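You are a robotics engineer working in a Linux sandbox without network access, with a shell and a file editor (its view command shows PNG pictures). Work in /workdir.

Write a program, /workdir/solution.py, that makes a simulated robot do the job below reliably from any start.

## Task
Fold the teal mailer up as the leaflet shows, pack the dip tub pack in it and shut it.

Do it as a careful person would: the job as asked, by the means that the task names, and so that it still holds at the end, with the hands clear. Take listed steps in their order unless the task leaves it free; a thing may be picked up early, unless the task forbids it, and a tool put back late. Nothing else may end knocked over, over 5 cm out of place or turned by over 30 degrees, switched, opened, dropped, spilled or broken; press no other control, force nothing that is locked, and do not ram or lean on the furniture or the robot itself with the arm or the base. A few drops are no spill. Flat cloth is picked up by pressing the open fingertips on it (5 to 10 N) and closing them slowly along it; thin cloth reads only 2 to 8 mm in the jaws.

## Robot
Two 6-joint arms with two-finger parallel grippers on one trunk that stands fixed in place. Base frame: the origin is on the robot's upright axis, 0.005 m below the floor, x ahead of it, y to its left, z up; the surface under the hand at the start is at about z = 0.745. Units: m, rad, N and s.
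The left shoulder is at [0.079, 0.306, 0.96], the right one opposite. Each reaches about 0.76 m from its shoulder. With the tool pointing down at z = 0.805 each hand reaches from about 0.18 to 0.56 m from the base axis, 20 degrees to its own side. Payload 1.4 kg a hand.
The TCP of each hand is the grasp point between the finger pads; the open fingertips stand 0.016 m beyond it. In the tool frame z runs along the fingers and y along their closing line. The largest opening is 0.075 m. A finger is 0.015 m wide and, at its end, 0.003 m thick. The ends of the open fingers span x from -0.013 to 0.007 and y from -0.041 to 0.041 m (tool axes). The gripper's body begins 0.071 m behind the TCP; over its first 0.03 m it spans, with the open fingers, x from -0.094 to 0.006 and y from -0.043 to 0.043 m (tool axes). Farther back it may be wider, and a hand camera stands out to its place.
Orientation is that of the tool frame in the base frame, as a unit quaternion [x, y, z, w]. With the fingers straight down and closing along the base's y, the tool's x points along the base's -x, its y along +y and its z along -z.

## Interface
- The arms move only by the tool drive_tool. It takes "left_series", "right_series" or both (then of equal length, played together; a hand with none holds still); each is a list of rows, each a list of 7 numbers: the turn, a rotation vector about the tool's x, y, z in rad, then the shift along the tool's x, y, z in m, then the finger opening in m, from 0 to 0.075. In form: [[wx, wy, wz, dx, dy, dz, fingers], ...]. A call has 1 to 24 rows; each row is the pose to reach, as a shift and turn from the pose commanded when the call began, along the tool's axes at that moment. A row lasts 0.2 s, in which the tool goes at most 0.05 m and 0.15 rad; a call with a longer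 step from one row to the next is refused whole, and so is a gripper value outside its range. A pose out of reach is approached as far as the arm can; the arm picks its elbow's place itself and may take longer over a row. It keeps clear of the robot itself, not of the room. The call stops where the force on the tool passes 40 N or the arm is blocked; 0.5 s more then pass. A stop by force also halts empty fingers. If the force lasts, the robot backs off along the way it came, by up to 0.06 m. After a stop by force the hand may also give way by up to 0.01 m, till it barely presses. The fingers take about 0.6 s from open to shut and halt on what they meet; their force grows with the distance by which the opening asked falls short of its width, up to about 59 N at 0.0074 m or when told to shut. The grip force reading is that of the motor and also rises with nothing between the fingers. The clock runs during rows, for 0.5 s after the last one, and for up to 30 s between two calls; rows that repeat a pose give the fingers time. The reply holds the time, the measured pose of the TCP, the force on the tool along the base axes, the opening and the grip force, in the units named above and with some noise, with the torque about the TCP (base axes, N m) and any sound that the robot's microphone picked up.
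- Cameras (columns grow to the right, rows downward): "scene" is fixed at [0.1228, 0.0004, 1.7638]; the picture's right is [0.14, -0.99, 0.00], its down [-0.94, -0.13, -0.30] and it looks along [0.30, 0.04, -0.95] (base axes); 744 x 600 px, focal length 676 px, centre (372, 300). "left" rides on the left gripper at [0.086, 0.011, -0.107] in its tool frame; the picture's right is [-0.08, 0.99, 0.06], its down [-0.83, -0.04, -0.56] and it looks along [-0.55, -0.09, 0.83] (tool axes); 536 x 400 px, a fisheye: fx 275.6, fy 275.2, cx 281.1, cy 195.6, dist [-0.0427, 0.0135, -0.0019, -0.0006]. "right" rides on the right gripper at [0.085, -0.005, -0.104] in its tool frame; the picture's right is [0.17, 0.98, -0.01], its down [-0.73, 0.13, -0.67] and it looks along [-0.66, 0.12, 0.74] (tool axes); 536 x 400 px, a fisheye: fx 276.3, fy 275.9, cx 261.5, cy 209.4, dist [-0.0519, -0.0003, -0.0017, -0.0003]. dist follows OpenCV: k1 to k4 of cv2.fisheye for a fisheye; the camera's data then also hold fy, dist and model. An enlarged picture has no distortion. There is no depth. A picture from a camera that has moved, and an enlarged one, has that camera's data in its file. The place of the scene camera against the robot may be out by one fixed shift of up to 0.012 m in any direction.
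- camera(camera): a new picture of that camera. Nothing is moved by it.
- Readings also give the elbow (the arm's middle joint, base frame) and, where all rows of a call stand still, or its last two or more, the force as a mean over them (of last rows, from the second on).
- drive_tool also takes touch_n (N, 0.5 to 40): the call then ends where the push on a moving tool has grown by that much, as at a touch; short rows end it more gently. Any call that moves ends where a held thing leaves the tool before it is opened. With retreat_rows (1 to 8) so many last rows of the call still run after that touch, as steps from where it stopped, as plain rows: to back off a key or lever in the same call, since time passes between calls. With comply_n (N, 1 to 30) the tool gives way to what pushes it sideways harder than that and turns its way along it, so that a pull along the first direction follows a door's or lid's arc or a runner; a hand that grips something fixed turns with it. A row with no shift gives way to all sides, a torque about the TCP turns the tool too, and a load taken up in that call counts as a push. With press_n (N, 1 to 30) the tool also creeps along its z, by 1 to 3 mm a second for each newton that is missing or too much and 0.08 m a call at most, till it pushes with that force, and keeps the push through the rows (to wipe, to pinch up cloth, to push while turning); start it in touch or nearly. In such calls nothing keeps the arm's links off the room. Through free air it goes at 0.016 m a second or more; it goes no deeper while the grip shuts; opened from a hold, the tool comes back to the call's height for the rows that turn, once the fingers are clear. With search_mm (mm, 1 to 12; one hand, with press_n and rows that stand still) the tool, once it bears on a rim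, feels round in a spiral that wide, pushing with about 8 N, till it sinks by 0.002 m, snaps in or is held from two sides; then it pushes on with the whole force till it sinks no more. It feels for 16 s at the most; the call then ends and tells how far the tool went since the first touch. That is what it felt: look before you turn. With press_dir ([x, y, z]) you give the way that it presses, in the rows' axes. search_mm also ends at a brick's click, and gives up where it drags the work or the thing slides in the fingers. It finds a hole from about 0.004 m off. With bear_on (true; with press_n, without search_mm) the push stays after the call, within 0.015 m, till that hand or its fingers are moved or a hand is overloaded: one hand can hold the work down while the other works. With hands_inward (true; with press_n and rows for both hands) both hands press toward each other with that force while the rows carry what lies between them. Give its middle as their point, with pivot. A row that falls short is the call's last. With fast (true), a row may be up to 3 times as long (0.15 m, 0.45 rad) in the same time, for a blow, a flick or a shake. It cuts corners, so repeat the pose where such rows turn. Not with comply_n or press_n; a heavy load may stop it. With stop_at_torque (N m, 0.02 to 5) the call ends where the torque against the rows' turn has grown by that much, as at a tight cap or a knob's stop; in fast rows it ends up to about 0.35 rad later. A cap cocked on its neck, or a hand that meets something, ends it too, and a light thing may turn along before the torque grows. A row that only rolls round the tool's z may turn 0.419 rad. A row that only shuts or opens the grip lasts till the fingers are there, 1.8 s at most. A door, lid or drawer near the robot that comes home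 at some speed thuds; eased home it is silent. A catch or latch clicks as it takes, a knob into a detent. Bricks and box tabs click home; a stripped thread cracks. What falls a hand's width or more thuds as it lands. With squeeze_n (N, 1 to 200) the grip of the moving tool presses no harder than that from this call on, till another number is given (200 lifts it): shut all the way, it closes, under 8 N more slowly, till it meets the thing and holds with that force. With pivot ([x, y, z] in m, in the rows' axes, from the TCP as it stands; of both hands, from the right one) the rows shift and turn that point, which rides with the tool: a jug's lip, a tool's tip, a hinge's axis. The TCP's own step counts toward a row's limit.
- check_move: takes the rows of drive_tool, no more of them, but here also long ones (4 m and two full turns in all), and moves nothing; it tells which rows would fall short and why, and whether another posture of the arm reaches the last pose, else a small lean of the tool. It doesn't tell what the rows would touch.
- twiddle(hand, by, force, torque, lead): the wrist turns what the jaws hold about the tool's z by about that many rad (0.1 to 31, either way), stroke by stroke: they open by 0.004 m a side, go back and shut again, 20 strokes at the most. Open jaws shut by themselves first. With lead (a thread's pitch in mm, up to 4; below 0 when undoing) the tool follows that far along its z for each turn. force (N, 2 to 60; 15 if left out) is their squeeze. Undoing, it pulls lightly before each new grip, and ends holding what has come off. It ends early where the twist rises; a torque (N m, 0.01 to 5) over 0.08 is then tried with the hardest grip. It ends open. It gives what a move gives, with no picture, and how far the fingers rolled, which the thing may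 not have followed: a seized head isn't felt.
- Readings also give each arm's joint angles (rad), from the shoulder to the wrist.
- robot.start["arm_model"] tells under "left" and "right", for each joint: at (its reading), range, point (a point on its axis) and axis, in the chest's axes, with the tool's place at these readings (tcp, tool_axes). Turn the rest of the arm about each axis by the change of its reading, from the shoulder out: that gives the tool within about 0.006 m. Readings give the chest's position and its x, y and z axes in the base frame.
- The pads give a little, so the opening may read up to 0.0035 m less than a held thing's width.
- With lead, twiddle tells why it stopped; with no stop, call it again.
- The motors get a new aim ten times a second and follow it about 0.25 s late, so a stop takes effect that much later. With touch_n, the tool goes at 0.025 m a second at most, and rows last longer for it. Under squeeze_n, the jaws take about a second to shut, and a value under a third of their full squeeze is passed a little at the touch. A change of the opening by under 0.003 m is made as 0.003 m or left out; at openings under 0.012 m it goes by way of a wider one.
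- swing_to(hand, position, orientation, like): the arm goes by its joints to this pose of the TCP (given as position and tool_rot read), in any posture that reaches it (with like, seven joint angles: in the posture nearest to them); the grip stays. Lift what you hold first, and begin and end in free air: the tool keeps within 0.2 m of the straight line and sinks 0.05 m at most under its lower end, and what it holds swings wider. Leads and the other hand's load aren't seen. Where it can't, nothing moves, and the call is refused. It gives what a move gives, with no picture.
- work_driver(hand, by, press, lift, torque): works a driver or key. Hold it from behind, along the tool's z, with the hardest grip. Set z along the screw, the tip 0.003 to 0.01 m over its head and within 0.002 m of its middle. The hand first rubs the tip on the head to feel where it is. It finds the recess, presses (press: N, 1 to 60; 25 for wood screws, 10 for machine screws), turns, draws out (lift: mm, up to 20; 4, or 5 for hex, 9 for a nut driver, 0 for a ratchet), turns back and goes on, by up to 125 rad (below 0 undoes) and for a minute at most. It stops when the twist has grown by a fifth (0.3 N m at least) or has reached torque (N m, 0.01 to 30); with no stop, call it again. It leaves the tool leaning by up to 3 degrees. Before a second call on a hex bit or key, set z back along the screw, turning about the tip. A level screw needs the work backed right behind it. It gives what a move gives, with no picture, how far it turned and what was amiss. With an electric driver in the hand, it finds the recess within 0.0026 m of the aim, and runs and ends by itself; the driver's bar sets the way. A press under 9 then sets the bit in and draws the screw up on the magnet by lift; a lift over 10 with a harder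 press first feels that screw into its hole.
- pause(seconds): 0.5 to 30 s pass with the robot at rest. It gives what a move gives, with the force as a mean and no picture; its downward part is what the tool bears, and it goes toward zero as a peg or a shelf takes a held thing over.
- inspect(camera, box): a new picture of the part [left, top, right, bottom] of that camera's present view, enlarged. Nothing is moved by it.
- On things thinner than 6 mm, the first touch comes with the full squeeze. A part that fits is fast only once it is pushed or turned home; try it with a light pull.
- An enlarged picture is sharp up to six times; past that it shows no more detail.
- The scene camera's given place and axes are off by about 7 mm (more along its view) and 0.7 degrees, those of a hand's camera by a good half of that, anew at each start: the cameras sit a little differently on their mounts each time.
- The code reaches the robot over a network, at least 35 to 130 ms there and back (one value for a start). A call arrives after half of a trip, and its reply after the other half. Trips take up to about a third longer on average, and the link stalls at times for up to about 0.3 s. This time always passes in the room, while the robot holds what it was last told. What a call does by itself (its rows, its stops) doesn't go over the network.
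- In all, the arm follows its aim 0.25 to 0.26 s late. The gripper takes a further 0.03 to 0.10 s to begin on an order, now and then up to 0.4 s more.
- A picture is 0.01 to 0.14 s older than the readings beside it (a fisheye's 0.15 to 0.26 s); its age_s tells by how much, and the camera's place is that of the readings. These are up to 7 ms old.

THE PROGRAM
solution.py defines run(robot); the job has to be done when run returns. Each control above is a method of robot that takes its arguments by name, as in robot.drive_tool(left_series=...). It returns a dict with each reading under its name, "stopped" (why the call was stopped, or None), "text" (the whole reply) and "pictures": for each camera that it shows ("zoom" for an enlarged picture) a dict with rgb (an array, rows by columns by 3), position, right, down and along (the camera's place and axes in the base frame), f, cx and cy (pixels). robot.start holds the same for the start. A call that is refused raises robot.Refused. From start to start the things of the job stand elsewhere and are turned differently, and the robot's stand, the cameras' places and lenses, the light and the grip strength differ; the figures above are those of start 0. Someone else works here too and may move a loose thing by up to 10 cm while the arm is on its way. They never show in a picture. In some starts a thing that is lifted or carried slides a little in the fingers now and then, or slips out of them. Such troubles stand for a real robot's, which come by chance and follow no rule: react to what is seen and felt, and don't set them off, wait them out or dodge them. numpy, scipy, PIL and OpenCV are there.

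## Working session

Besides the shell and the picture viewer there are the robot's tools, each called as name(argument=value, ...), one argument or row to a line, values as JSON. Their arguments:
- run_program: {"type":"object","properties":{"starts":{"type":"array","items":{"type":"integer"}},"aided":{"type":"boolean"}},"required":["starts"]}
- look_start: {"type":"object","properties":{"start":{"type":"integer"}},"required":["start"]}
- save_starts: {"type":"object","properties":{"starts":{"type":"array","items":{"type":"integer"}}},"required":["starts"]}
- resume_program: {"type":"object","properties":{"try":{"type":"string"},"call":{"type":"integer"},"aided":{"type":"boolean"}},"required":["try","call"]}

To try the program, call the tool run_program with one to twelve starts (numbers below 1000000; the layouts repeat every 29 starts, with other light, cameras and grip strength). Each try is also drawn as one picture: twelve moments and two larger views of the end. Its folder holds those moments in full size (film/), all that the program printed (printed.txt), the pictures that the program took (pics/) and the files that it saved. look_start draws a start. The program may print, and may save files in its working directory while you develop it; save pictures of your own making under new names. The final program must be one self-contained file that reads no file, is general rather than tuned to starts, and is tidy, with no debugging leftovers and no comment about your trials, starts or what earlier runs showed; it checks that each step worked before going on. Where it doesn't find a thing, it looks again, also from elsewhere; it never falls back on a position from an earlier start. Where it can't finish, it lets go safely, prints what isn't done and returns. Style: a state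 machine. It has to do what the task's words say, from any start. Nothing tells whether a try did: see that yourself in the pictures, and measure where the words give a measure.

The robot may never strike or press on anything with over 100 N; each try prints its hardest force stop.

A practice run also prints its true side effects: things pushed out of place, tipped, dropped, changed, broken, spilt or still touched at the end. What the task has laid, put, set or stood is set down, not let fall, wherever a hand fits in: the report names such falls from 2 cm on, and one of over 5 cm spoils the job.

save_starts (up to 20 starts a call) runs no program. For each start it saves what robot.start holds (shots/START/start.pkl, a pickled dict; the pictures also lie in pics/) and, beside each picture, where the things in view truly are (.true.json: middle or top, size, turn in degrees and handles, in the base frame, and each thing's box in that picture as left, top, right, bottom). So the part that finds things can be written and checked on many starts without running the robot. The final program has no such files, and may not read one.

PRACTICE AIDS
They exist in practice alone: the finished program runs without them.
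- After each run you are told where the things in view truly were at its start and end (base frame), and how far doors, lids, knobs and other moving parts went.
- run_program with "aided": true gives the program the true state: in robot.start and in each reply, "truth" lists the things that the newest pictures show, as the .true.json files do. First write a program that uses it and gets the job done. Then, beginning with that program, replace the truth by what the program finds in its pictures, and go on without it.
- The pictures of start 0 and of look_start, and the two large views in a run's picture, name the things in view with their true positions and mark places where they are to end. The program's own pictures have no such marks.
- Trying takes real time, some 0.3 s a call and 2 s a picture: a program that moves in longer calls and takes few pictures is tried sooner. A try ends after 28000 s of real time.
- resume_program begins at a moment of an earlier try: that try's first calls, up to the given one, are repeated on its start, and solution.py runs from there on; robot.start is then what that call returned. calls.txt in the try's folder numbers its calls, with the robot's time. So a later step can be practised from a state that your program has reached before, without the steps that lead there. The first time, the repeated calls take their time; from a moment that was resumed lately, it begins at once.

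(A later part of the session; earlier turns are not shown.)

View /workdir/view/a.jpg

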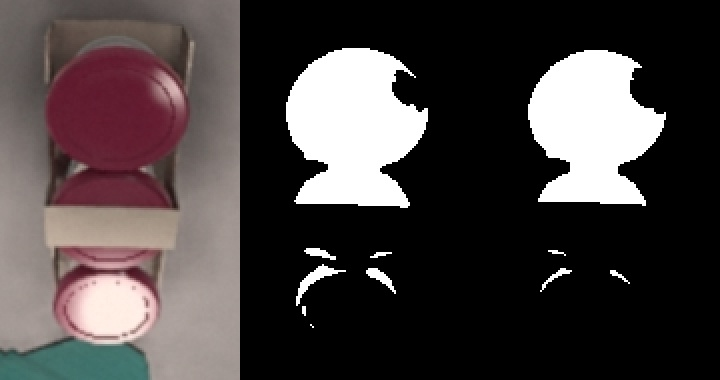

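```bash
cd /workdir && wc -l src/*.py && cat src/a_base.py src/b_arm.py src/c_model.py
```

```text
   78 src/a_base.py
  299 src/b_arm.py
  114 src/c_model.py
  368 src/d_see.py
  133 src/e_bench.py
  200 src/f_blank.py
  176 src/g_sides.py
  107 src/h_pack.py
  136 src/i_lid.py
   86 src/j_job.py
  105 src/z_dbg.py
 1802 total
import re
from collections import Counter, namedtuple
from copy import copy, deepcopy
from functools import lru_cache, partial

import cv2
import numpy as np
from scipy.optimize import least_squares
from scipy.spatial.transform import Rotation

SIDES = ('left', 'right')
OTHER = {'left': 'right', 'right': 'left'}
SIGN = {'left': -1, 'right': 1}
UP = np.array([0.0, 0.0, 1.0])


def parts(side, *names):
    return [f'{side} {name}' for name in names]


def vec(*values):
    return np.array(values, float)


def unit(v):
    return np.asarray(v, float) / (np.linalg.norm(v) + 1e-12)


def dots(a, b):
    return np.sum(a * b, axis=-1)


def skew(a):
    return np.array([[0, -a[2], a[1]], [a[2], 0, -a[0]], [-a[1], a[0], 0]])


def exp_rot(v):
    angle = np.linalg.norm(v) + 1e-12
    K = skew(np.asarray(v) / angle)
    return np.eye(3) + np.sin(angle) * K + (1 - np.cos(angle)) * K @ K


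def log_rot(R):
    return Rotation.from_matrix(R).as_rotvec()


def rot_x(degrees):
    return exp_rot([np.radians(degrees), 0, 0])


def rot_y(degrees):
    return exp_rot([0, np.radians(degrees), 0])


def rot_z(degrees):
    return exp_rot([0, 0, np.radians(degrees)])


def tool_axes(z, x):
    z = unit(z)
    x = unit(np.asarray(x, float) - z * np.dot(x, z))
    return np.column_stack([x, np.cross(z, x), z])


def aim(heading, dip, roll=0):
    """A tool that points inward (-x), turned toward +y by heading and down by dip; roll lifts its camera."""
    level = tool_axes([-1, 0, 0], [0, -1, 0])
    return rot_z(-heading) @ rot_y(-dip) @ rot_x(-roll) @ level


def down(lean):
    """A tool that points down and closes along y. It leans outward (+x), where its camera is."""
    return tool_axes(rot_y(lean) @ -UP, [1, 0, 0])


def finger(axes, toward, gap):
    """The tip, in tool axes, of the finger that stands toward a direction."""
    return vec(0, gap / 2 * np.sign(axes[:, 1] @ toward), 0)

USUAL_TABLE = 741
TIP = vec(0, 0, 16)
STIFFNESS = vec(80, 80, 80, 10, 10, 10) * 1000
DROOP = vec(0, -2.5, -2.5, 0, -1, -1.5) / 1000
SAG = vec(0, 1.5, 1, 8, 8, 8) * 9e-6
HAND_CENTRE = vec(-35, 0, -116)
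HULL = vec([-94, 20, -60], [-94, -20, -60], [88, 0, -124], [-94, 45, -116], [-94, -45, -116],
           [6, 45, -87], [6, -45, -87], [6, 45, -116], [6, -45, -116], [-44, 0, -186])
OVER_TABLE = vec(12, 12, 40, 12, 12, 12, 12, 12, 12, 47, 47, 47, 47)
SHELF_EDGE = vec(148, 0, 832)
OFF_BODY = vec(*[49] * 9, *[66] * 4, *[80] * 10)
CARRIED_BY = np.vstack([np.ones((len(HULL), 6)), np.tri(6, k=-1)[3:]])
EXACT, IN_PLANE, LOOSE = vec(600, 600, 600), vec(600, 10, 600), vec(10, 10, 10)
EASY_BEND = (0.8, 1.3, 0.8, 1.57, 0)
STRETCH = vec(0, 0.007, -0.014, 0.007, 0, 0)

Goal = namedtuple('Goal', 'point axes gap force at firm', defaults=(None, None, None, np.zeros(3), None, None))


class Trouble(Exception):
    """A step did not go as planned."""


class Frame:
    """A place to describe motions from. Its axes may be mirrored, so that one description serves both hands."""

    def __init__(self, origin, axes):
        self.origin, self.axes = np.array(origin, float), np.array(axes, float)

    def world(self, point):
        return self.origin + np.asarray(point, float) @ self.axes.T

    def local(self, point):
        return (point - self.origin) @ self.axes

    def __call__(self, point=None, axes=None, gap=None, force=(0, 0, 0), at=None, firm=None):
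        if axes is not None:
            axes = tool_axes(self.axes @ axes[:, 2], self.axes @ axes[:, 0])
        if point is not None:
            point = self.world(point)
            at = np.zeros(3) if at is None else at * vec(1, np.sign(np.linalg.det(self.axes)), 1)
        return Goal(point, axes, gap, self.axes @ force, at, firm)


class Arm:
    def __init__(self, start, side):
        model, self.side = start['arm_model'][side], side
        chest, turn = vec(*start['chest position']) * 1000, np.array(start['chest axes']).T
        joints = {key: np.delete(model[key], 2, 0) for key in ('at', 'range', 'point', 'axis')}
        self.zero = joints['at']
        self.low, self.high = joints['range'].T
        self.low[1] = max(self.low[1], -0.25)
        self.points = joints['point'] * 1000 @ turn.T + chest
        self.axes = np.array([unit(turn @ axis) for axis in joints['axis']])
        self.tool = Rotation.from_matrix(turn @ np.array(model['tool_axes']).T).as_matrix()
        self.tip = turn @ model['tcp'] * 1000 + chest + self.tool @ TIP
        self.offset, self.base, self.table, self.caution = np.zeros(6), self.displaced(), USUAL_TABLE, 0

    def displaced(self, error=np.zeros(6)):
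        """The base frame as it moves along with an arm whose shoulder is shifted and turned by that error."""
        R = exp_rot(error[3:])
        return Frame(self.points[0] + error[:3] - R @ self.points[0], R)

    def chain(self, q, base=None):
        base = base or self.base
        R, shift, points, axes = base.axes, base.origin, np.zeros((6, 3)), np.zeros((6, 3))
        for i in range(6):
            points[i], axes[i] = R @ self.points[i] + shift, R @ self.axes[i]
            R = R @ exp_rot(self.axes[i] * (q[i] - self.zero[i]))
            shift = points[i] - R @ self.points[i]
        return R @ self.tip + shift, R @ self.tool, points, axes

    def sag(self, q):
        """How far the hand's weight bends the joints beyond their readings."""
        tip, R, points, axes = self.chain(q)
        return -SAG * np.cross(axes, tip + R @ HAND_CENTRE - points)[:, 2]

    def true(self, q):
        return q + self.offset + self.sag(q)

    def pose(self, q=None):
        return self.chain(self.true(self.q) if q is None else q)[:2]

    def recalibrate(self, offset, base, table):
        self.offset, self.base, self.table = offset, self.displaced(base), table
        tip, R = self.pose(self.true(self.row[0]))
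        self.goal = self.goal._replace(point=tip + R @ self.goal.at, axes=R)

    def levers(self, q):
        tip, _, points, axes = self.chain(q)
        return np.cross(axes, tip - points)

    def read(self, reply):
        self.q = np.delete(reply[self.side + '_joint angles'], 2)
        self.gap = reply[self.side + '_grip_width'] * 1000

    def restart(self, command):
        self.command, self.way = command, np.sign(command - self.q)
        self.goal = Goal(*self.pose(), self.gap, np.zeros(3), np.zeros(3), LOOSE)
        self.row = self.q, self.gap, np.zeros(3)

    def misfit(self, q, goal):
        """How far a posture is from the goal, and how deep in the table, the robot's shelf and the joints' ends."""
        tip, R, points, axes = self.chain(q)
        point = tip + R @ goal.at
        hull = np.vstack([tip + HULL @ R.T, points[3:]])
        moves = np.cross(axes, hull[:, None] - points) * CARRIED_BY[..., None]
        low = np.minimum(hull[:, 2] - self.table - OVER_TABLE, 0)
        aimed = self.base.local(hull) + (np.cross(axes, tip - points) @ goal.force / STIFFNESS - self.offset) @ moves
        away = np.vstack([np.maximum(aimed - SHELF_EDGE, 0) * [1, 0, 1], aimed[:len(HULL)] - self.points[1]])
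        distance = np.linalg.norm(away, axis=1) + 1e-9
        near = np.minimum(distance - OFF_BODY - self.caution, 0)
        past = q - np.clip(q, self.low + self.offset + 0.09, self.high + self.offset - 0.09)
        errors = np.r_[3 * (point - goal.point), goal.firm * log_rot(goal.axes.T @ R), low, near, 300 * past]
        half = goal.axes @ exp_rot(errors[3:6] / goal.firm / 2)
        slopes = np.vstack([3 * np.cross(axes, point - points).T, goal.firm[:, None] * (axes @ half).T,
                            moves[..., 2] * (low < 0)[:, None],
                            np.einsum('ijk,ik->ij', np.vstack([moves, moves[:len(HULL)]]), away)
                             * ((near < 0) / distance)[:, None],
                            np.diag(300 * (past != 0))])
        return errors, slopes

    def solve(self, goal, q=None):
        """The true joint angles, sought from q on, that meet a goal best, and what they leave unmet (mm)."""
        if q is None:
            x, y, _ = goal.point - 120 * goal.axes[:, 2] - self.points[0]
            q = vec(np.arctan2(y * SIGN[self.side], x), *EASY_BEND)
        errors, slopes = self.misfit(q, goal)
        damping = 30.0
        for _ in range(150):
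            step = -np.linalg.solve(slopes.T @ slopes + damping * np.eye(6), slopes.T @ errors)
            if np.abs(step).max() < 1e-4:
                break
            trial = q + step * min(1, 0.3 / np.abs(step).max())
            e, s = self.misfit(trial, goal)
            trial = trial - np.linalg.solve(s.T @ s + 3000 * np.eye(6), s.T @ e)
            e, s = self.misfit(trial, goal)
            if e @ e < errors @ errors:
                q, errors, slopes, damping = trial, e, s, damping / 3
            else:
                damping = damping * 5 + 30
        return q, np.linalg.norm(errors * np.r_[np.ones(3), 0.35 * (goal.firm > 100), np.full(len(errors) - 6, 0.4)])

    def slack(self, q):
        return vec(5, 11 + 16 * max(0, np.sin(q[1])), 12, 12, 13, 10) / 1000

    def push(self):
        """The force that the fingertips exert, from how far the joints trail their command."""
        band = self.slack(self.q)
        lag = (self.command - self.q - DROOP) / band - self.way
        return np.linalg.lstsq(self.levers(self.q) / (STIFFNESS * band)[:, None], lag, rcond=None)[0]

    def lag(self):
        tip, R = self.pose()
        return self.goal.point - tip - R @ self.goal.at

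    def force_for(self, shift):
        levers = self.levers(self.q)
        return np.linalg.solve(levers.T / STIFFNESS @ levers + np.eye(3) / 2, shift)

    def plan(self, goals, step, by_joints=False):
        """Rows of (joint readings, gap, force) through the goals, and the last goal as it will be met."""
        last, q, rows = self.goal, self.true(self.q), []
        for goal in goals:
            if goal.axes is not None and goal.firm is None:
                goal = goal._replace(firm=LOOSE)
            goal = Goal(*[old if new is None else new for old, new in zip(last, goal)])
            begin = q
            end, unmet = self.solve(goal, None if by_joints else q)
            if unmet > 16:
                raise Trouble(f'the {self.side} hand cannot reach {goal.point.round()}')
            goal = goal._replace(axes=self.pose(end)[1])
            turn = log_rot(last.axes.T @ goal.axes)
            swing = np.abs(end - begin)
            count = max(1, np.linalg.norm(goal.point - last.point) / step, np.linalg.norm(turn) / 0.1,
                        np.linalg.norm(goal.force - last.force) / 2.5, abs(goal.gap - last.gap) / 20,
                        by_joints * max(swing[:3].sum() / 0.07, swing.sum() / 0.13))
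            for t in np.linspace(0, 1, int(np.ceil(count)) + 1)[1:]:
                between = Goal(*[a + (b - a) * t for a, b in zip(last, goal)])
                between = between._replace(axes=last.axes @ exp_rot(turn * t), firm=np.minimum(last.firm, goal.firm))
                direct = begin + (end - begin) * t + np.sin(np.pi * t) * self.caution * STRETCH
                q = direct if by_joints or t == 1 else self.solve(between, q)[0]
                rows.append((2 * q - self.true(q), between.gap, between.force))
            last = goal
        return rows, last

    def commands(self, rows, q):
        """Joint commands that lead the soft, sticking joints along the rows, in steps that the robot accepts."""
        last, way, commands = self.command, self.way, []
        for row in rows:
            wanted, gap, force = row
            change = wanted - q
            moves = (np.abs(change) > 0.002) | (change * way > 0)
            way, q = np.where(moves, np.sign(change), way), np.where(moves, wanted, q)
            command = wanted + DROOP + way * self.slack(q) + self.levers(wanted) @ force / STIFFNESS
            command = np.clip(command, self.low + 0.01, self.high - 0.01)
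            (p0, R0), (p1, R1) = self.pose(last), self.pose(command)
            count = int(max(np.linalg.norm(p1 - p0) / 45, np.linalg.norm(log_rot(R0.T @ R1)) / 0.14)) + 1
            commands += [(last + (command - last) * (i + 1) / count, gap, way, row) for i in range(count)]
            last = command
        return commands

    def series(self, commands):
        """The commands as rows for drive_tool."""
        p0, R0 = self.pose(self.command)
        rows, turn = [], np.zeros(3)
        for q, gap, *_ in commands:
            p, R = self.pose(q)
            shift, shortest = R0.T @ (p - R @ TIP - p0) + TIP, log_rot(R0.T @ R)
            turn = shortest - 2 * np.pi * unit(shortest) * (np.linalg.norm(shortest - turn) > np.pi)
            rows.append(np.r_[turn, shift / 1000, np.clip(gap, 0, 75) / 1000].tolist())
        return rows


class Hands:
    def __init__(self, robot):
        self.robot, self.clicks = robot, 0
        self.arms = {side: Arm(robot.start, side) for side in SIDES}
        self.take(robot.start)
        for arm in self.arms.values():
            arm.restart(arm.q)

    def take(self, reply):
        self.reply = reply
        self.clicks += reply.get('heard', '').count('click')
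        for arm in self.arms.values():
            arm.read(reply)

    def series(self, commands, numbers):
        return {side + '_series': self.arms[side].series([rows[min(i, len(rows) - 1)] for i in numbers])
                for side, rows in commands.items()}

    def go(self, goals, step=30, by_joints=False, **options):
        """Move one hand or both through their goals, step mm a row."""
        for caution in (0, 8, 16, 28):
            for side in goals:
                self.arms[side].caution = caution
            plans = {side: self.arms[side].plan(path, step, by_joints) for side, path in goals.items()}
            commands = {side: self.arms[side].commands(rows, self.arms[side].q) for side, (rows, _) in plans.items()}
            count = max(map(len, commands.values())) + 1
            samples = np.linspace(0, count - 1, min(count, 24)).round().astype(int)
            text = self.robot.check_move(**self.series(commands, samples))['text']
            if 'short' not in text:
                break
        else:
            raise Trouble('the robot is in its own way')
        while count:
            self.take(self.robot.drive_tool(**self.series(commands, range(min(count, 24))), **options))
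            stop = self.reply['stopped'] or re.search('out of reach.*|$', self.reply['text'])[0]
            done = int(re.search(r'row (\d+)|$', stop)[1] or 24) if stop else 24
            count = max(0, count - done)
            for side, rows in commands.items():
                arm = self.arms[side]
                arm.command, _, arm.way, arm.row = rows[:done][-1]
                commands[side] = rows[done:] or rows[-1:]
            if stop and 'left the tool' not in stop:
                for arm in self.arms.values():
                    arm.restart(arm.q)
                raise Trouble('a move was ' + stop)
            if stop:
                for side, arm in self.arms.items():
                    arm.command = arm.q
                    commands[side] = arm.commands([row for *_, row in commands.get(side, [[arm.row]])], arm.row[0])
                count = max(map(len, commands.values())) + 1
        for side, (_, goal) in plans.items():
            self.arms[side].goal = goal

    def move(self, side, *goals, **options):
        self.go({side: goals}, **options)

    def follow(self, side, goals, limit, **options):
        """Go through the goals one by one, adding up to limit newtons where the hand lags behind."""
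        arm, extra = self.arms[side], np.zeros(3)
        for goal in goals:
            for _ in range(3):
                self.move(side, goal._replace(force=goal.force + extra), **options)
                lag = arm.lag()
                extra += 0.7 * arm.force_for(lag)
                extra *= limit / max(limit, np.linalg.norm(extra))
                if np.linalg.norm(lag) < 5:
                    break

    def settle(self, side):
        """Accept the place where the hand has come to rest as its goal."""
        arm = self.arms[side]
        tip, R = arm.pose()
        arm.goal = arm.goal._replace(point=tip + R @ arm.goal.at)
        return arm.goal.point

    def wait(self, seconds):
        self.take(self.robot.pause(seconds=seconds))

    def park(self, side):
        arm = self.arms[side]
        position, R = vec(200, -500 * SIGN[side], 980), tool_axes(-UP, [-0.6, SIGN[side], 0])
        self.take(self.robot.swing_to(hand=side, position=(position / 1000).tolist(),
                                      orientation=Rotation.from_matrix(R).as_quat().tolist()))
        arm.restart(arm.solve(arm.base(position, R, at=-TIP, firm=EXACT), arm.q)[0])


RIM = 6.6
PARTS = ('front ear', 'back ear', 'outer', 'rim', 'inner', 'wing')
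PANELS = ['floor', 'front', 'back', 'lid', 'flap'] + [f'{side} {part}' for side in SIDES for part in PARTS]
PARENT = [0, 0, 0, 2, 3, 1, 2, 0, 7, 8, 3, 1, 2, 0, 13, 14, 3]
CARRIES = np.linalg.matrix_power(np.eye(len(PANELS)) + np.eye(len(PANELS))[:, PARENT], 3) > 0
USUAL_SIZE = vec(99, 54, 59)


def mirrored(outline, factors):
    return np.roll(np.array(outline, float)[::-1], 2, 0) * factors


def outlines(a, w, H):
    """The panels of a flat blank (x to the right, y to the lid) whose floor measures 2a by 2w and whose walls
    are H high. Each outline runs anticlockwise and begins with the panel's hinge."""
    top, far = w + H, 3 * w + H - 3
    wall, lid, flap = a - 3, a - 10.7, a - 15.7
    ear, wing, radius = w - 4.5, H - 9.7, 0.42 * (H - 6)
    rim, inner, end = a + H, a + H + RIM, a + 2 * H + RIM - 1.2
    arc = [vec(np.cos(t), np.sin(t)) for t in np.linspace(0, np.pi, 9)]
    corner = vec(flap - radius, far + H - 6 - radius) + radius * np.array(arc[:5])
    notch = vec(0, -top) + 11 * np.array(arc[::-2])
    back_ear = [(wall, top - 1.5), (wall, w + 3), (wall + ear - 4, w + 3), (wall + ear, w + 7),
                (wall + ear, w + 0.705 * H), (wall + ear / 2, top - 3.5)]
    taper = vec((0.45, 0.11), (0.7, 0.23), (1, 0.445)) * (wing, far - top) + (lid, top)
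    middle = [[(-a, -w), (a, -w), (a, w), (-a, w)],
              [(wall, -w), (-wall, -w), (-wall, -top), *notch, (wall, -top)],
              [(-wall, w), (wall, w), (wall, top), (-wall, top)],
              [(-lid, top), (lid, top), (lid, far), (-lid, far)],
              [(-flap, far), (flap, far), *corner, *corner[::-1] * (-1, 1)]]
    right = [mirrored(back_ear, (1, -1)), back_ear,
             [(a, w + 1.3), (a, -w - 1.3), (rim, -w - 1.3), (rim, w + 1.3)],
             [(rim, w - 2.7), (rim, 2.7 - w), (inner, 3 - w), (inner, w - 3)],
             [(inner, w - 3), (inner, 3 - w), (end, 5.8 - w), (end, w - 5.8)],
             [(lid, far - 7), (lid, top + 2.5), (lid + 0.15 * wing, top + 3.5), *taper, (lid + wing, far - 24.5)]]
    return [np.array(outline, float) for outline in middle + [mirrored(part, (-1, 1)) for part in right] + right]


@lru_cache(4)
def stencils(*size):
    """One image a panel, a pixel a millimetre, with the floor's middle at (300, 300)."""
    images = np.zeros((len(PANELS), 650, 650), np.uint8)
    for image, outline in zip(images, outlines(*size)):
        cv2.fillPoly(image, [np.int32(np.round(outline + 300))], 1)
    return images > 0


def edge_samples():
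    """Points along the panels' edges: the panel, the mix of corners, the way outward and whether it is a fold."""
    shapes, samples = outlines(*USUAL_SIZE), []
    corners = np.split(np.eye(sum(map(len, shapes))), np.cumsum([len(shape) for shape in shapes]))
    for panel, shape in enumerate(shapes):
        children = [np.float32(child) for child, parent in zip(shapes[1:], PARENT[1:]) if parent == panel]
        for i in range(len(shape)):
            along = shape[i] - shape[i - 1]
            outward, count = unit([along[1], -along[0], 0]), max(1, round(np.linalg.norm(along) / 6))
            for t in (np.arange(count) + 0.5) / count:
                beyond = shape[i] - t * along + outward[:2] / 2
                if all(cv2.pointPolygonTest(child, tuple(beyond), False) < 0 for child in children):
                    samples.append((panel, (1 - t) * corners[panel][i] + t * corners[panel][i - 1], outward, i == 1))
    return [np.array(column) for column in zip(*samples)]


EDGE_PANEL, EDGE_MIX, EDGE_OUTWARD, EDGE_IS_FOLD = edge_samples()


class Mailer:
    """The mailer's shape. Its values are the size (3), the table's height, the place of the back
    wall's hinge (x, y, yaw), its lift off the table (z, pitch, roll) and the angles of the hinges."""

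    def __init__(self, values):
        self.size, (table, x, y, yaw, lift, pitch, roll) = values[:3], values[3:10]
        self.outlines = outlines(*self.size)
        R = rot_z(yaw) @ rot_y(-roll) @ rot_x(-pitch)
        axes, origins = [R], [vec(x, y, table + 1.5 + lift) - R[:, 1] * self.size[1]]
        for outline, parent, angle in zip(self.outlines[1:], PARENT[1:], values[10:]):
            hinge, along = np.r_[outline[0], 0], unit(np.r_[outline[1] - outline[0], 0])
            axes.append(axes[parent] @ exp_rot(along * np.radians(angle)))
            origins.append(origins[parent] + (axes[parent] - axes[-1]) @ hinge)
        self.axes, self.origins = np.array(axes), np.array(origins)
        self.corners = [origin + outline @ R[:, :2].T for origin, outline, R in zip(origins, self.outlines, axes)]
        self.points = EDGE_MIX @ np.vstack(self.corners)

    def frame(self, side='right', panel='floor'):
        """The frame in which that panel lies as in the flat blank, with x toward that side."""
        i = PANELS.index(panel)
        return Frame(self.origins[i], self.axes[i] * (SIGN[side], 1, 1))

    def depths(self, eye, points):
        """How far behind each point the line of sight first meets a panel."""
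        rays = (points - eye) @ self.axes
        eyes = (eye - self.origins)[:, None] @ self.axes
        reach = -eyes[..., 2] / (rays[..., 2] + 1e-9)
        hit = np.clip(eyes[..., :2] + reach[..., None] * rays[..., :2] + 300.5, 0, 649).astype(int)
        meets = stencils(*self.size.round())[np.arange(len(PANELS))[:, None], hit[..., 1], hit[..., 0]] & (reach > 0)
        return (np.where(meets, reach, np.inf).min(0) - 1) * np.linalg.norm(points - eye, axis=1)

    def edges(self, eye, focal):
        """Where teal ends as seen from the eye: the points, the way out of the teal, and which of them show."""
        axes, distance = self.axes[EDGE_PANEL], np.linalg.norm(eye - self.points, axis=1)
        sight = (eye - self.points) / distance[:, None]
        outward = np.einsum('ijk,ik->ij', axes, EDGE_OUTWARD)
        face = axes[..., 2] * np.sign(dots(axes[..., 2], sight) + 1e-9)[:, None]
        cut = dots(outward, sight) * ~EDGE_IS_FOLD
        across = np.cross(np.cross(face, outward), sight)
        length = np.linalg.norm(across, axis=1) + 1e-9
        across *= (np.sign(dots(across, outward - np.sign(cut)[:, None] * face)) / length)[:, None]
        points = self.points + 1.5 * np.where(EDGE_IS_FOLD[:, None], across, face)
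        outer = self.depths(eye, points + (3 + 3 * np.maximum(cut, 0))[:, None] * across)
        inner = self.depths(eye, points - 2 * across)
        bare = np.isinf(outer) | ((outer > -6) & (cut > 0.3) & (3 * cut * focal / distance > 2))
        return points, across, bare & np.isfinite(inner) & (self.depths(eye, points) > -4) & (length > 0.3)
```

```bash
cd /workdir && cat src/d_see.py
```

```text
FINGERTIP = vec(5.2, 39, -0.8)
SHAPE = 9 + len(PANELS)
PLAY = vec(2.5, 1.2, 1.5, 3, 2.5, 2.5) / 1000
USUAL_TILT = -0.012
ARM_ERRORS = ('base', 'joints', 'play')
ON_TABLE = (0.2, 0.2, 0.2)
SPREADS = {'size': (6, 5, 5), 'table': (10,), 'place': (20, 20, 3), 'lift': ON_TABLE,
           **{hinge: (0.3,) for hinge in PANELS[1:]},
           'scene': (14, 10, 11, 0.009, 0.012, 0.008),
           **{side: (0.4, 0.4, 0.4, 0.005, 0.005, 0.005) for side in SIDES},
           **{side + ' base': (12, 3.5, 3, 0.005, 0.007, 0.001) for side in SIDES},
           **{side + ' joints': (0.012, 0.009, 0.01, 0.035, 0.035, 0.035) for side in SIDES},
           **{side + ' play': PLAY for side in SIDES}}
INDEX = dict(zip(SPREADS, np.split(np.arange(sum(map(len, SPREADS.values()))),
                                   np.cumsum([len(spread) for spread in SPREADS.values()]))))
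FINGER_BALLS = vec((0, 2, -6, 7), (-6, 3, -18, 12), (-15, 4, -34, 19), (-22, 8, -62, 28), (-65, 6, -68, 26))
HAND_BALLS = vec((-44, 0, -108, 60), (-44, 0, -165, 42), (88, 0, -124, 21), (58, 0, -135, 13), (30, 0, -145, 13))


def colours(rgb):
    """How teal each pixel is (teal is above zero), and which pixels are red."""
    red, green, blue = cv2.split(cv2.GaussianBlur(np.float32(rgb), (0, 0), 0.7))
    return (green + blue - 2 * red) / (green + blue + 24) - 0.25, (red > 1.45 * green + 10) & (blue > 0.8 * green)


class View:
    """A picture, with the camera that took it and the arms as they stood."""

    def __init__(self, name, picture, arms, white):
        self.name, self.rgb, self.arms = name, picture['rgb'], arms
        self.postures = {side: (arm.q + arm.sag(arm.q), arm.gap) for side, arm in arms.items()}
        self.focal = vec(picture['f'], picture.get('fy', picture['f']))
        self.centre = vec(picture['cx'], picture['cy']) - 0.5
        self.fisheye = np.r_[1, picture['dist']][::-1] if picture.get('model') == 'fisheye' else None
        eye = vec(*picture['position']) * 1000
        axes = Rotation.from_matrix(np.column_stack([picture[k] for k in ('right', 'down', 'along')])).as_matrix()
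        arm = arms.get(name)
        self.carrier = Frame(*arm.chain(arm.q, arm.displaced())[:2]) if arm else Frame(eye, np.eye(3))
        self.mount = Frame(self.carrier.local(eye), self.carrier.axes.T @ axes)
        self.teal, self.red = colours(self.rgb / white)

    def chain(self, side, values):
        base, joints, play = (values[INDEX[name]] for name in parts(side, *ARM_ERRORS))
        return self.arms[side].chain(self.postures[side][0] + joints + play, self.arms[side].displaced(base))

    def camera(self, values):
        """Where the camera truly is."""
        error = values[INDEX[self.name]]
        carrier = Frame(*self.chain(self.name, values)[:2]) if self.name in self.arms else self.carrier
        R = carrier.axes @ exp_rot(error[3:])
        return Frame(carrier.origin + R @ (self.mount.origin + error[:3]), R @ self.mount.axes)

    def bulge(self, angle):
        return np.polyval(self.fisheye, np.minimum(angle, 1.4) ** 2)

    def pixels(self, points):
        """The pixels of points given in the camera's own axes."""
        if self.fisheye is None:
            return points[..., :2] / np.maximum(points[..., 2:], 1e-3) * self.focal + self.centre
        r = np.hypot(points[..., 0], points[..., 1]) + 1e-12
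        angle = np.arctan2(r, points[..., 2])
        return points[..., :2] * (angle * self.bulge(angle) / r)[..., None] * self.focal + self.centre

    def on_table(self, values, mask, height):
        """The places (x, y) at that height over the table which the marked pixels show."""
        camera, level = self.camera(values), values[INDEX['table']] + height
        flat = (np.argwhere(cv2.erode(np.uint8(mask), np.ones((3, 3))))[:, ::-1] - self.centre) / self.focal
        r = np.linalg.norm(flat, axis=1) + 1e-12
        angle = np.arctan(r)
        for _ in range(0 if self.fisheye is None else 12):
            angle = r / self.bulge(angle)
        rays = np.c_[flat * (np.sin(angle) / r)[:, None], np.cos(angle)] @ camera.axes.T
        places = camera.origin[:2] + rays[:, :2] * ((level - camera.origin[2]) / np.minimum(rays[:, 2:], -0.01))
        return places[np.all(np.abs(places - (600, 50)) < (450, 600), 1)]

    def sample(self, image, pixels):
        return cv2.remap(image, np.float32(pixels), None, cv2.INTER_LINEAR, borderMode=cv2.BORDER_REPLICATE)

    def balls(self, values):
        """Balls (x, y, z, radius) that cover both arms."""
        balls = []
        for side, (_, gap) in self.postures.items():
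            tip, R, joints, _ = self.chain(side, values)
            finger = FINGER_BALLS + (0, gap / 2, 0, 0)
            hand = np.vstack([finger, finger * (1, -1, 1, 1), HAND_BALLS[:2 if side == self.name else None]])
            links = np.vstack([np.linspace(joints[i], joints[i + 1], count) for i, count in enumerate((2, 7, 7, 2, 2))])
            balls += [np.c_[tip + hand[:, :3] @ R.T, hand[:, 3]], np.c_[links, np.full(len(links), 48)]]
        return np.vstack(balls)

    def sees(self, values, points):
        """Which points lie in the picture and are hidden neither by the arms nor by the robot's shelf."""
        camera, balls = self.camera(values), self.balls(values)
        local = camera.local(points)
        pixels, distance = self.pixels(local), np.linalg.norm(local, axis=1)
        centres = camera.local(balls[:, :3])
        along = local @ centres.T / distance[:, None]
        hidden = (dots(centres, centres) - along ** 2 < balls[:, 3] ** 2) & (along > 0) & (along < distance[:, None])
        rise = (880 - points[:, 2]) / max(camera.origin[2] - self.arms['left'].table, 1)
        shelf = (self.name == 'scene') & (points[:, 0] + rise * (camera.origin[0] - points[:, 0]) < 165)
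        framed = np.all((pixels > 4) & (pixels < vec(*self.rgb.shape[1::-1]) - 5), 1) & (local[:, 2] > 0.6 * distance)
        return framed & ~hidden.any(1) & ~shelf

    def edges(self, values, mailer):
        """The numbers, points and ways outward of the mailer's edge samples that this picture should show."""
        points, across, shown = mailer.edges(self.camera(values).origin, self.focal[0])
        numbers = np.flatnonzero(shown)[self.sees(values, points[shown])]
        return numbers, points[numbers], across[numbers]

    def misses(self, camera, points, across, reach):
        """How far outward of each point the nearest end of teal lies; infinite where there is none in reach."""
        if not len(points):
            return np.zeros(0)
        pixels = self.pixels(camera.local(points))
        way = self.pixels(camera.local(points + across)) - pixels
        steps = np.linspace(-1, 1, 61) * np.reshape(reach, (-1, 1))
        teal = self.sample(self.teal, pixels[:, None] + steps[..., None] * way[:, None])
        before, after = teal[:, :-1], teal[:, 1:]
        ends = steps[:, :-1] + np.diff(steps) * before / np.maximum(before - after, 1e-6)
        ends = np.where((before > 0) & (after <= 0), ends, np.inf)
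        return ends[np.arange(len(ends)), np.abs(ends).argmin(1)]

    def fingertip(self, image, tip):
        """The pixel at which the dark finger ends that should end at tip (tool axes)."""
        pixel, root = self.pixels(self.mount.local(vec(tip, tip + (-4, 2 * np.sign(tip[1]), -12))))
        along = unit(pixel - root)
        s, t = np.mgrid[-45:30:0.25, -40:40:0.25]
        grid = pixel + s[..., None] * along + t[..., None] * (-along[1], along[0])
        patch = self.sample(image, grid)
        dark = np.percentile(patch[:40], 10)
        level = dark + 0.35 * (np.percentile(patch[-100:], 20) - dark)
        for _ in range(2):
            labels = cv2.connectedComponents(np.uint8(patch < level))[1]
            finger = labels == np.bincount(labels[:40].ravel(), minlength=2)[1:].argmax() + 1
            end = finger & (s > s[finger].max() - 2.5)
            beside = (np.hypot(s - s[end].mean(), t - t[end].mean()) < 6) & ~finger
            level = dark + 0.45 * (np.median(patch[beside]) - dark)
        return grid[end].mean(0)


def white_of(rgb):
    """The colour cast of a picture of the mostly grey room."""
    pixels = rgb[::4, ::4].reshape(-1, 3).astype(float)
    pixels = pixels[(pixels.min(1) > 40) & (pixels.min(1) > 0.55 * pixels.max(1))]
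    return np.median(pixels / pixels.mean(1, keepdims=True), 0)


def mount_shift(views):
    """How far a hand's camera sits from its given place, from where its pictures show the open fingertips."""
    view, tips = views[0], FINGERTIP * vec((1, 1, 1), (1, -1, 1))
    image = cv2.GaussianBlur(np.float32(np.percentile([v.rgb[..., 1] for v in views], 75, axis=0)), (0, 0), 0.6)
    found = np.array([view.fingertip(image, tip) for tip in tips])
    return least_squares(lambda shift: (view.pixels(view.mount.local(tips - shift)) - found).ravel(), np.zeros(3)).x


class Belief:
    """A Gaussian estimate of the mailer's shape and of how far the cameras and the joints' readings are off."""

    def __init__(self):
        self.cov = np.diag(np.concatenate(list(SPREADS.values())) ** 2)
        self.values = np.zeros(len(self.cov))
        self.values[:7] = *USUAL_SIZE, USUAL_TABLE, 400, 0, -90
        self.values[[INDEX[side + ' base'][4] for side in SIDES]] = USUAL_TILT
        self.slop = dict.fromkeys(PANELS[1:], 0.3)

    def __getitem__(self, name):
        return self.values[INDEX[name]].squeeze()[()]

    def expect(self, name, value, spread):
        i = INDEX[name]
        self.values[i], self.cov[i], self.cov[:, i] = value, 0, 0
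        self.loosen(name, spread)

    def loosen(self, name, spread):
        self.cov[INDEX[name], INDEX[name]] += np.square(spread)

    def fold(self, hinges, angles, slop):
        """Take these hinges to stand at these angles, and to move by about slop from one look to the next."""
        for hinge, angle in np.broadcast(hinges, angles):
            self.values[INDEX[hinge]], self.slop[hinge] = angle, slop

    def put(self, floor, shift, turn):
        """Take the mailer's floor to lie in that frame, give or take so many millimetres and degrees."""
        x, y, z = floor.world([0, self['size'][1], 0]) - self['table'] * UP
        yaw, roll, pitch = Rotation.from_matrix(floor.axes).as_euler('ZYX', degrees=True)
        self.expect('place', (x, y, yaw), (shift, shift, turn))
        self.expect('lift', (z - 1.5, -pitch, -roll), np.where([z > 3, abs(pitch) > 1, z > 3], (shift, turn, turn), ON_TABLE))

    def slopes(self, view, values, moves, points, across):
        """How each value moves edge points outward in a picture; moves tells that for the mailer's own."""
        camera, slopes = view.camera(values), np.zeros((len(points), len(values)))
        slopes[:, :SHAPE] = np.einsum('kij,ij->ik', moves, across)
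        levers = np.cross(points - camera.origin, across)
        for i in np.concatenate([INDEX.get(name, []) for name in (view.name, *parts(view.name, *ARM_ERRORS))]).astype(int):
            moved = view.camera(values + 1e-4 * np.eye(len(values))[i])
            turn = (moved.axes @ camera.axes.T)[(2, 0, 1), (1, 2, 0)]
            slopes[:, i] = -(across @ (moved.origin - camera.origin) + levers @ turn) / 1e-4
        return slopes

    def fit(self, views):
        """The values and covariance that lay the mailer's edges on those of the pictures."""
        values, known = self.values, np.linalg.inv(self.cov)
        for doubt in (2.5, 2.5, 2, 1.5, 1, 0.7, 0.45, 0.3, 0.15, 0.07, 0, 0):
            mailer = Mailer(values)
            moves = np.array([Mailer(values[:SHAPE] + 0.01 * row).points - mailer.points for row in np.eye(SHAPE)]) * 100
            weight, pull = known, known @ (self.values - values)
            for view in views:
                camera, (numbers, points, across) = view.camera(values), view.edges(values, mailer)
                slopes = self.slopes(view, values, moves[:, numbers], points, across)
                pixel = np.linalg.norm(points - camera.origin, axis=1) / view.focal[0]
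                reach = 2.5 + pixel + doubt * np.sqrt(dots(slopes @ self.cov, slopes))
                misses = np.minimum(view.misses(camera, points, across, reach), reach)
                trust = slopes.T * ((1 - (misses / reach) ** 2) / (0.3 * reach + pixel)) ** 2
                weight, pull = weight + trust @ slopes, pull + trust @ misses
            values = values + np.linalg.solve(weight, pull)
        return values, np.linalg.inv(weight)

    def agreement(self, views, values, reach=2):
        """For each panel, how many of its edge samples the pictures should show and how many they do."""
        mailer, counts = Mailer(values), np.zeros((2, len(PANELS)))
        for view in views:
            numbers, points, across = view.edges(values, mailer)
            found = np.isfinite(view.misses(view.camera(values), points, across, reach))
            counts += [np.bincount(EDGE_PANEL[chosen], minlength=len(PANELS)) for chosen in (numbers, numbers[found])]
        return counts

    def score(self, views, values, reach):
        shown, found = self.agreement(views, values, reach).sum(1)
        return found - 0.6 * (shown - found)

    def scan(self, views, values, hinge):
        """How much better the pictures are met with this hinge at quite another angle, and that angle."""
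        step = {'back': 2, 'lid': 2.5, 'outer': 3}.get(hinge.split()[-1], 5)
        trial, gains = values.copy(), []
        for angle in np.arange(-2 * step, 125, step):
            trial[INDEX[hinge]] = angle
            gains.append((self.score(views, trial, 4) - min(abs(angle - self[hinge]) / self.slop[hinge], 8), angle))
        return max(gains)[0] - self.score(views, values, 4), max(gains)[1]

    def update(self, views):
        """Take in new pictures if they show the mailer, and tell whether they do."""
        for side in SIDES:
            self.expect(side + ' play', 0, PLAY)
        for hinge, slop in self.slop.items():
            self.expect(hinge, self[hinge], slop)
        guess = deepcopy(self)
        for _ in range(5):
            values, cov = guess.fit(views)
            shown, found = guess.agreement(views, values) @ CARRIES.T
            doubtful = [hinge for hinge, missed, met in zip(PANELS, shown - found, found)
                        if self.slop.get(hinge, 0) >= 1 and missed > max(3, 0.6 * met)]
            gain, angle, hinge = max([(*guess.scan(views, values, hinge), hinge) for hinge in doubtful], default=(0, 0, 0))
            if gain < 4:
                break
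            guess.expect(hinge, angle, 3)
        if found[0] < 20 + 0.5 * shown[0]:
            return False
        self.values, self.cov = values, cov
        return True

    def support(self, views, hinges, angles):
        """How well the pictures can be met with these hinges at about these angles."""
        guess = deepcopy(self)
        guess.fold(hinges, angles, 4)
        guess.update(views)
        return guess.score(views, guess.values, 2)

    def search(self, view):
        """Find the mailer anywhere on the table in a picture from above."""
        cell, camera, level = 4, view.camera(self.values), self['table']
        grid = np.mgrid[0:1000:cell, -600:700:cell].transpose(1, 2, 0)
        points = np.c_[grid.reshape(-1, 2), np.full(grid.size // 2, level)]
        teal = view.sample(view.teal, view.pixels(camera.local(points)).reshape(grid.shape))
        votes = np.float32(np.where(teal > 0, 1, -1) * view.sees(self.values, points).reshape(teal.shape))
        span = 72 if self['back'] > 45 else 180
        for turns in (np.arange(-span, span, 4), np.arange(-6, 7)):
            tries = []
            for turn in turns:
                values = self.values.copy()
                values[INDEX['place'][2]] += turn
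                shadow = np.zeros((151, 151), np.float32)
                for corners in Mailer(values).corners:
                    cast = corners + (corners - camera.origin) * (corners[:, 2:] - level) / (camera.origin - corners)[:, 2:]
                    cv2.fillPoly(shadow, [np.int32((cast[:, :2] - self['place'][:2])[:, ::-1] / cell + 75.5)], 1)
                scores = cv2.filter2D(votes, -1, shadow, borderType=cv2.BORDER_CONSTANT)
                tries.append((scores.max(), *points[scores.argmax(), :2], values[INDEX['place'][2]]))
            self.expect('place', max(tries)[1:], (15, 15, 3))


class Eyes:
    """Takes pictures and keeps the belief, and with it the arms' calibration, up to date."""

    def __init__(self, robot, hands):
        self.robot, self.hands, self.belief = robot, hands, Belief()
        self.white = {name: white_of(picture['rgb']) for name, picture in robot.start['pictures'].items()}
        self.overview = View('scene', robot.start['pictures']['scene'], hands.arms, self.white['scene'])

    def view(self, name, box=None):
        reply = self.robot.inspect(camera=name, box=box) if box else self.robot.camera(camera=name)
        return View(name, reply['pictures']['zoom' if box else name], self.hands.arms, self.white[name])

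    def hidden_by(self, side, posture):
        """How much of the work place an arm, in that posture, would hide from the scene camera."""
        view = copy(self.overview)
        view.postures = {side: (posture, 75)}
        return np.sum(~view.sees(self.belief.values, np.mgrid[240:640:40, -300:420:40, 750:751].reshape(3, -1).T))

    def close_up(self):
        """The scene camera's picture of the mailer, enlarged."""
        values, view = self.belief.values, self.overview
        pixels = view.pixels(view.camera(values).local(Mailer(values).points))
        box = np.clip([pixels.min(0) - 30, pixels.max(0) + 30], 0, view.rgb.shape[1::-1])
        return self.view('scene', box.astype(int).ravel().tolist())

    def take_in(self, views):
        if not self.belief.update(views):
            raise Trouble('the mailer does not look as expected')
        for side, arm in self.hands.arms.items():
            base, joints, play = (self.belief[name] for name in parts(side, *ARM_ERRORS))
            arm.recalibrate(joints + play / 2, base, self.belief['table'])

    def look(self, shift=4, hinges=(), choices=()):
        """Measure the mailer, which may have shifted by some millimetres; choices are likely angles of the hinges."""
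        self.belief.loosen('place', (shift, shift, shift / 3))
        views = [self.close_up(), *map(self.view, SIDES)]
        if choices:
            self.belief.fold(hinges, max(choices, key=partial(self.belief.support, views, hinges)), 4)
        self.take_in(views)

    def find(self, shapes=()):
        """Find the mailer wherever it is; shapes are the ways (back wall's angle, pitch) in which it may lie."""
        self.overview = self.view('scene')
        guesses = [deepcopy(self.belief) for _ in shapes]
        for guess, (back, pitch) in zip(guesses, shapes):
            guess.fold('back', back, guess.slop['back'])
            guess.expect('lift', (0, pitch, 0), ON_TABLE + vec(0, pitch / 10, 0))
            guess.search(self.overview)
            guess.update([self.overview])
        if guesses:
            self.belief = max(guesses, key=lambda guess: guess.score([self.overview], guess.values, 3))
        self.belief.search(self.overview)
        self.take_in([self.close_up()])

    def calibrate(self, pairs):
        """Learn the errors of both arms from pairs of their pictures of the flat blank."""
        for views in zip(*pairs):
            self.belief.values[INDEX[views[0].name][:3]] = mount_shift(views)
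        for pair in pairs:
            self.take_in(pair)

    def pack(self, view):
        """The place (x, y, yaw) of the pack, if the picture shows all its red lids."""
        red = view.on_table(self.belief.values, view.red, 37)
        for middle in red[::len(red) // 8 + 1]:
            near = np.float32(red[np.linalg.norm(red - middle, axis=1) < 140])
            (x, y), sides, yaw = cv2.minAreaRect(near)
            if 112 < max(sides) < 145 and 32 < min(sides) < 56:
                return vec(x, y, yaw + 90 * np.argmax(sides))
        return None

    def leaflet(self):
        """The outline on the table of the teal that is not the mailer's: the leaflet's drawings."""
        values = self.belief.values
        teal = self.overview.on_table(values, self.overview.teal > 0, 30)[::7]
        blank = cv2.convexHull(np.float32(Mailer(values).points[:, :2]))
        others = [p for p in teal if p[0] > self.belief['place'][0] and cv2.pointPolygonTest(blank, p, True) < -25]
        return cv2.convexHull(np.float32(others + [(2000, 0)]))
```

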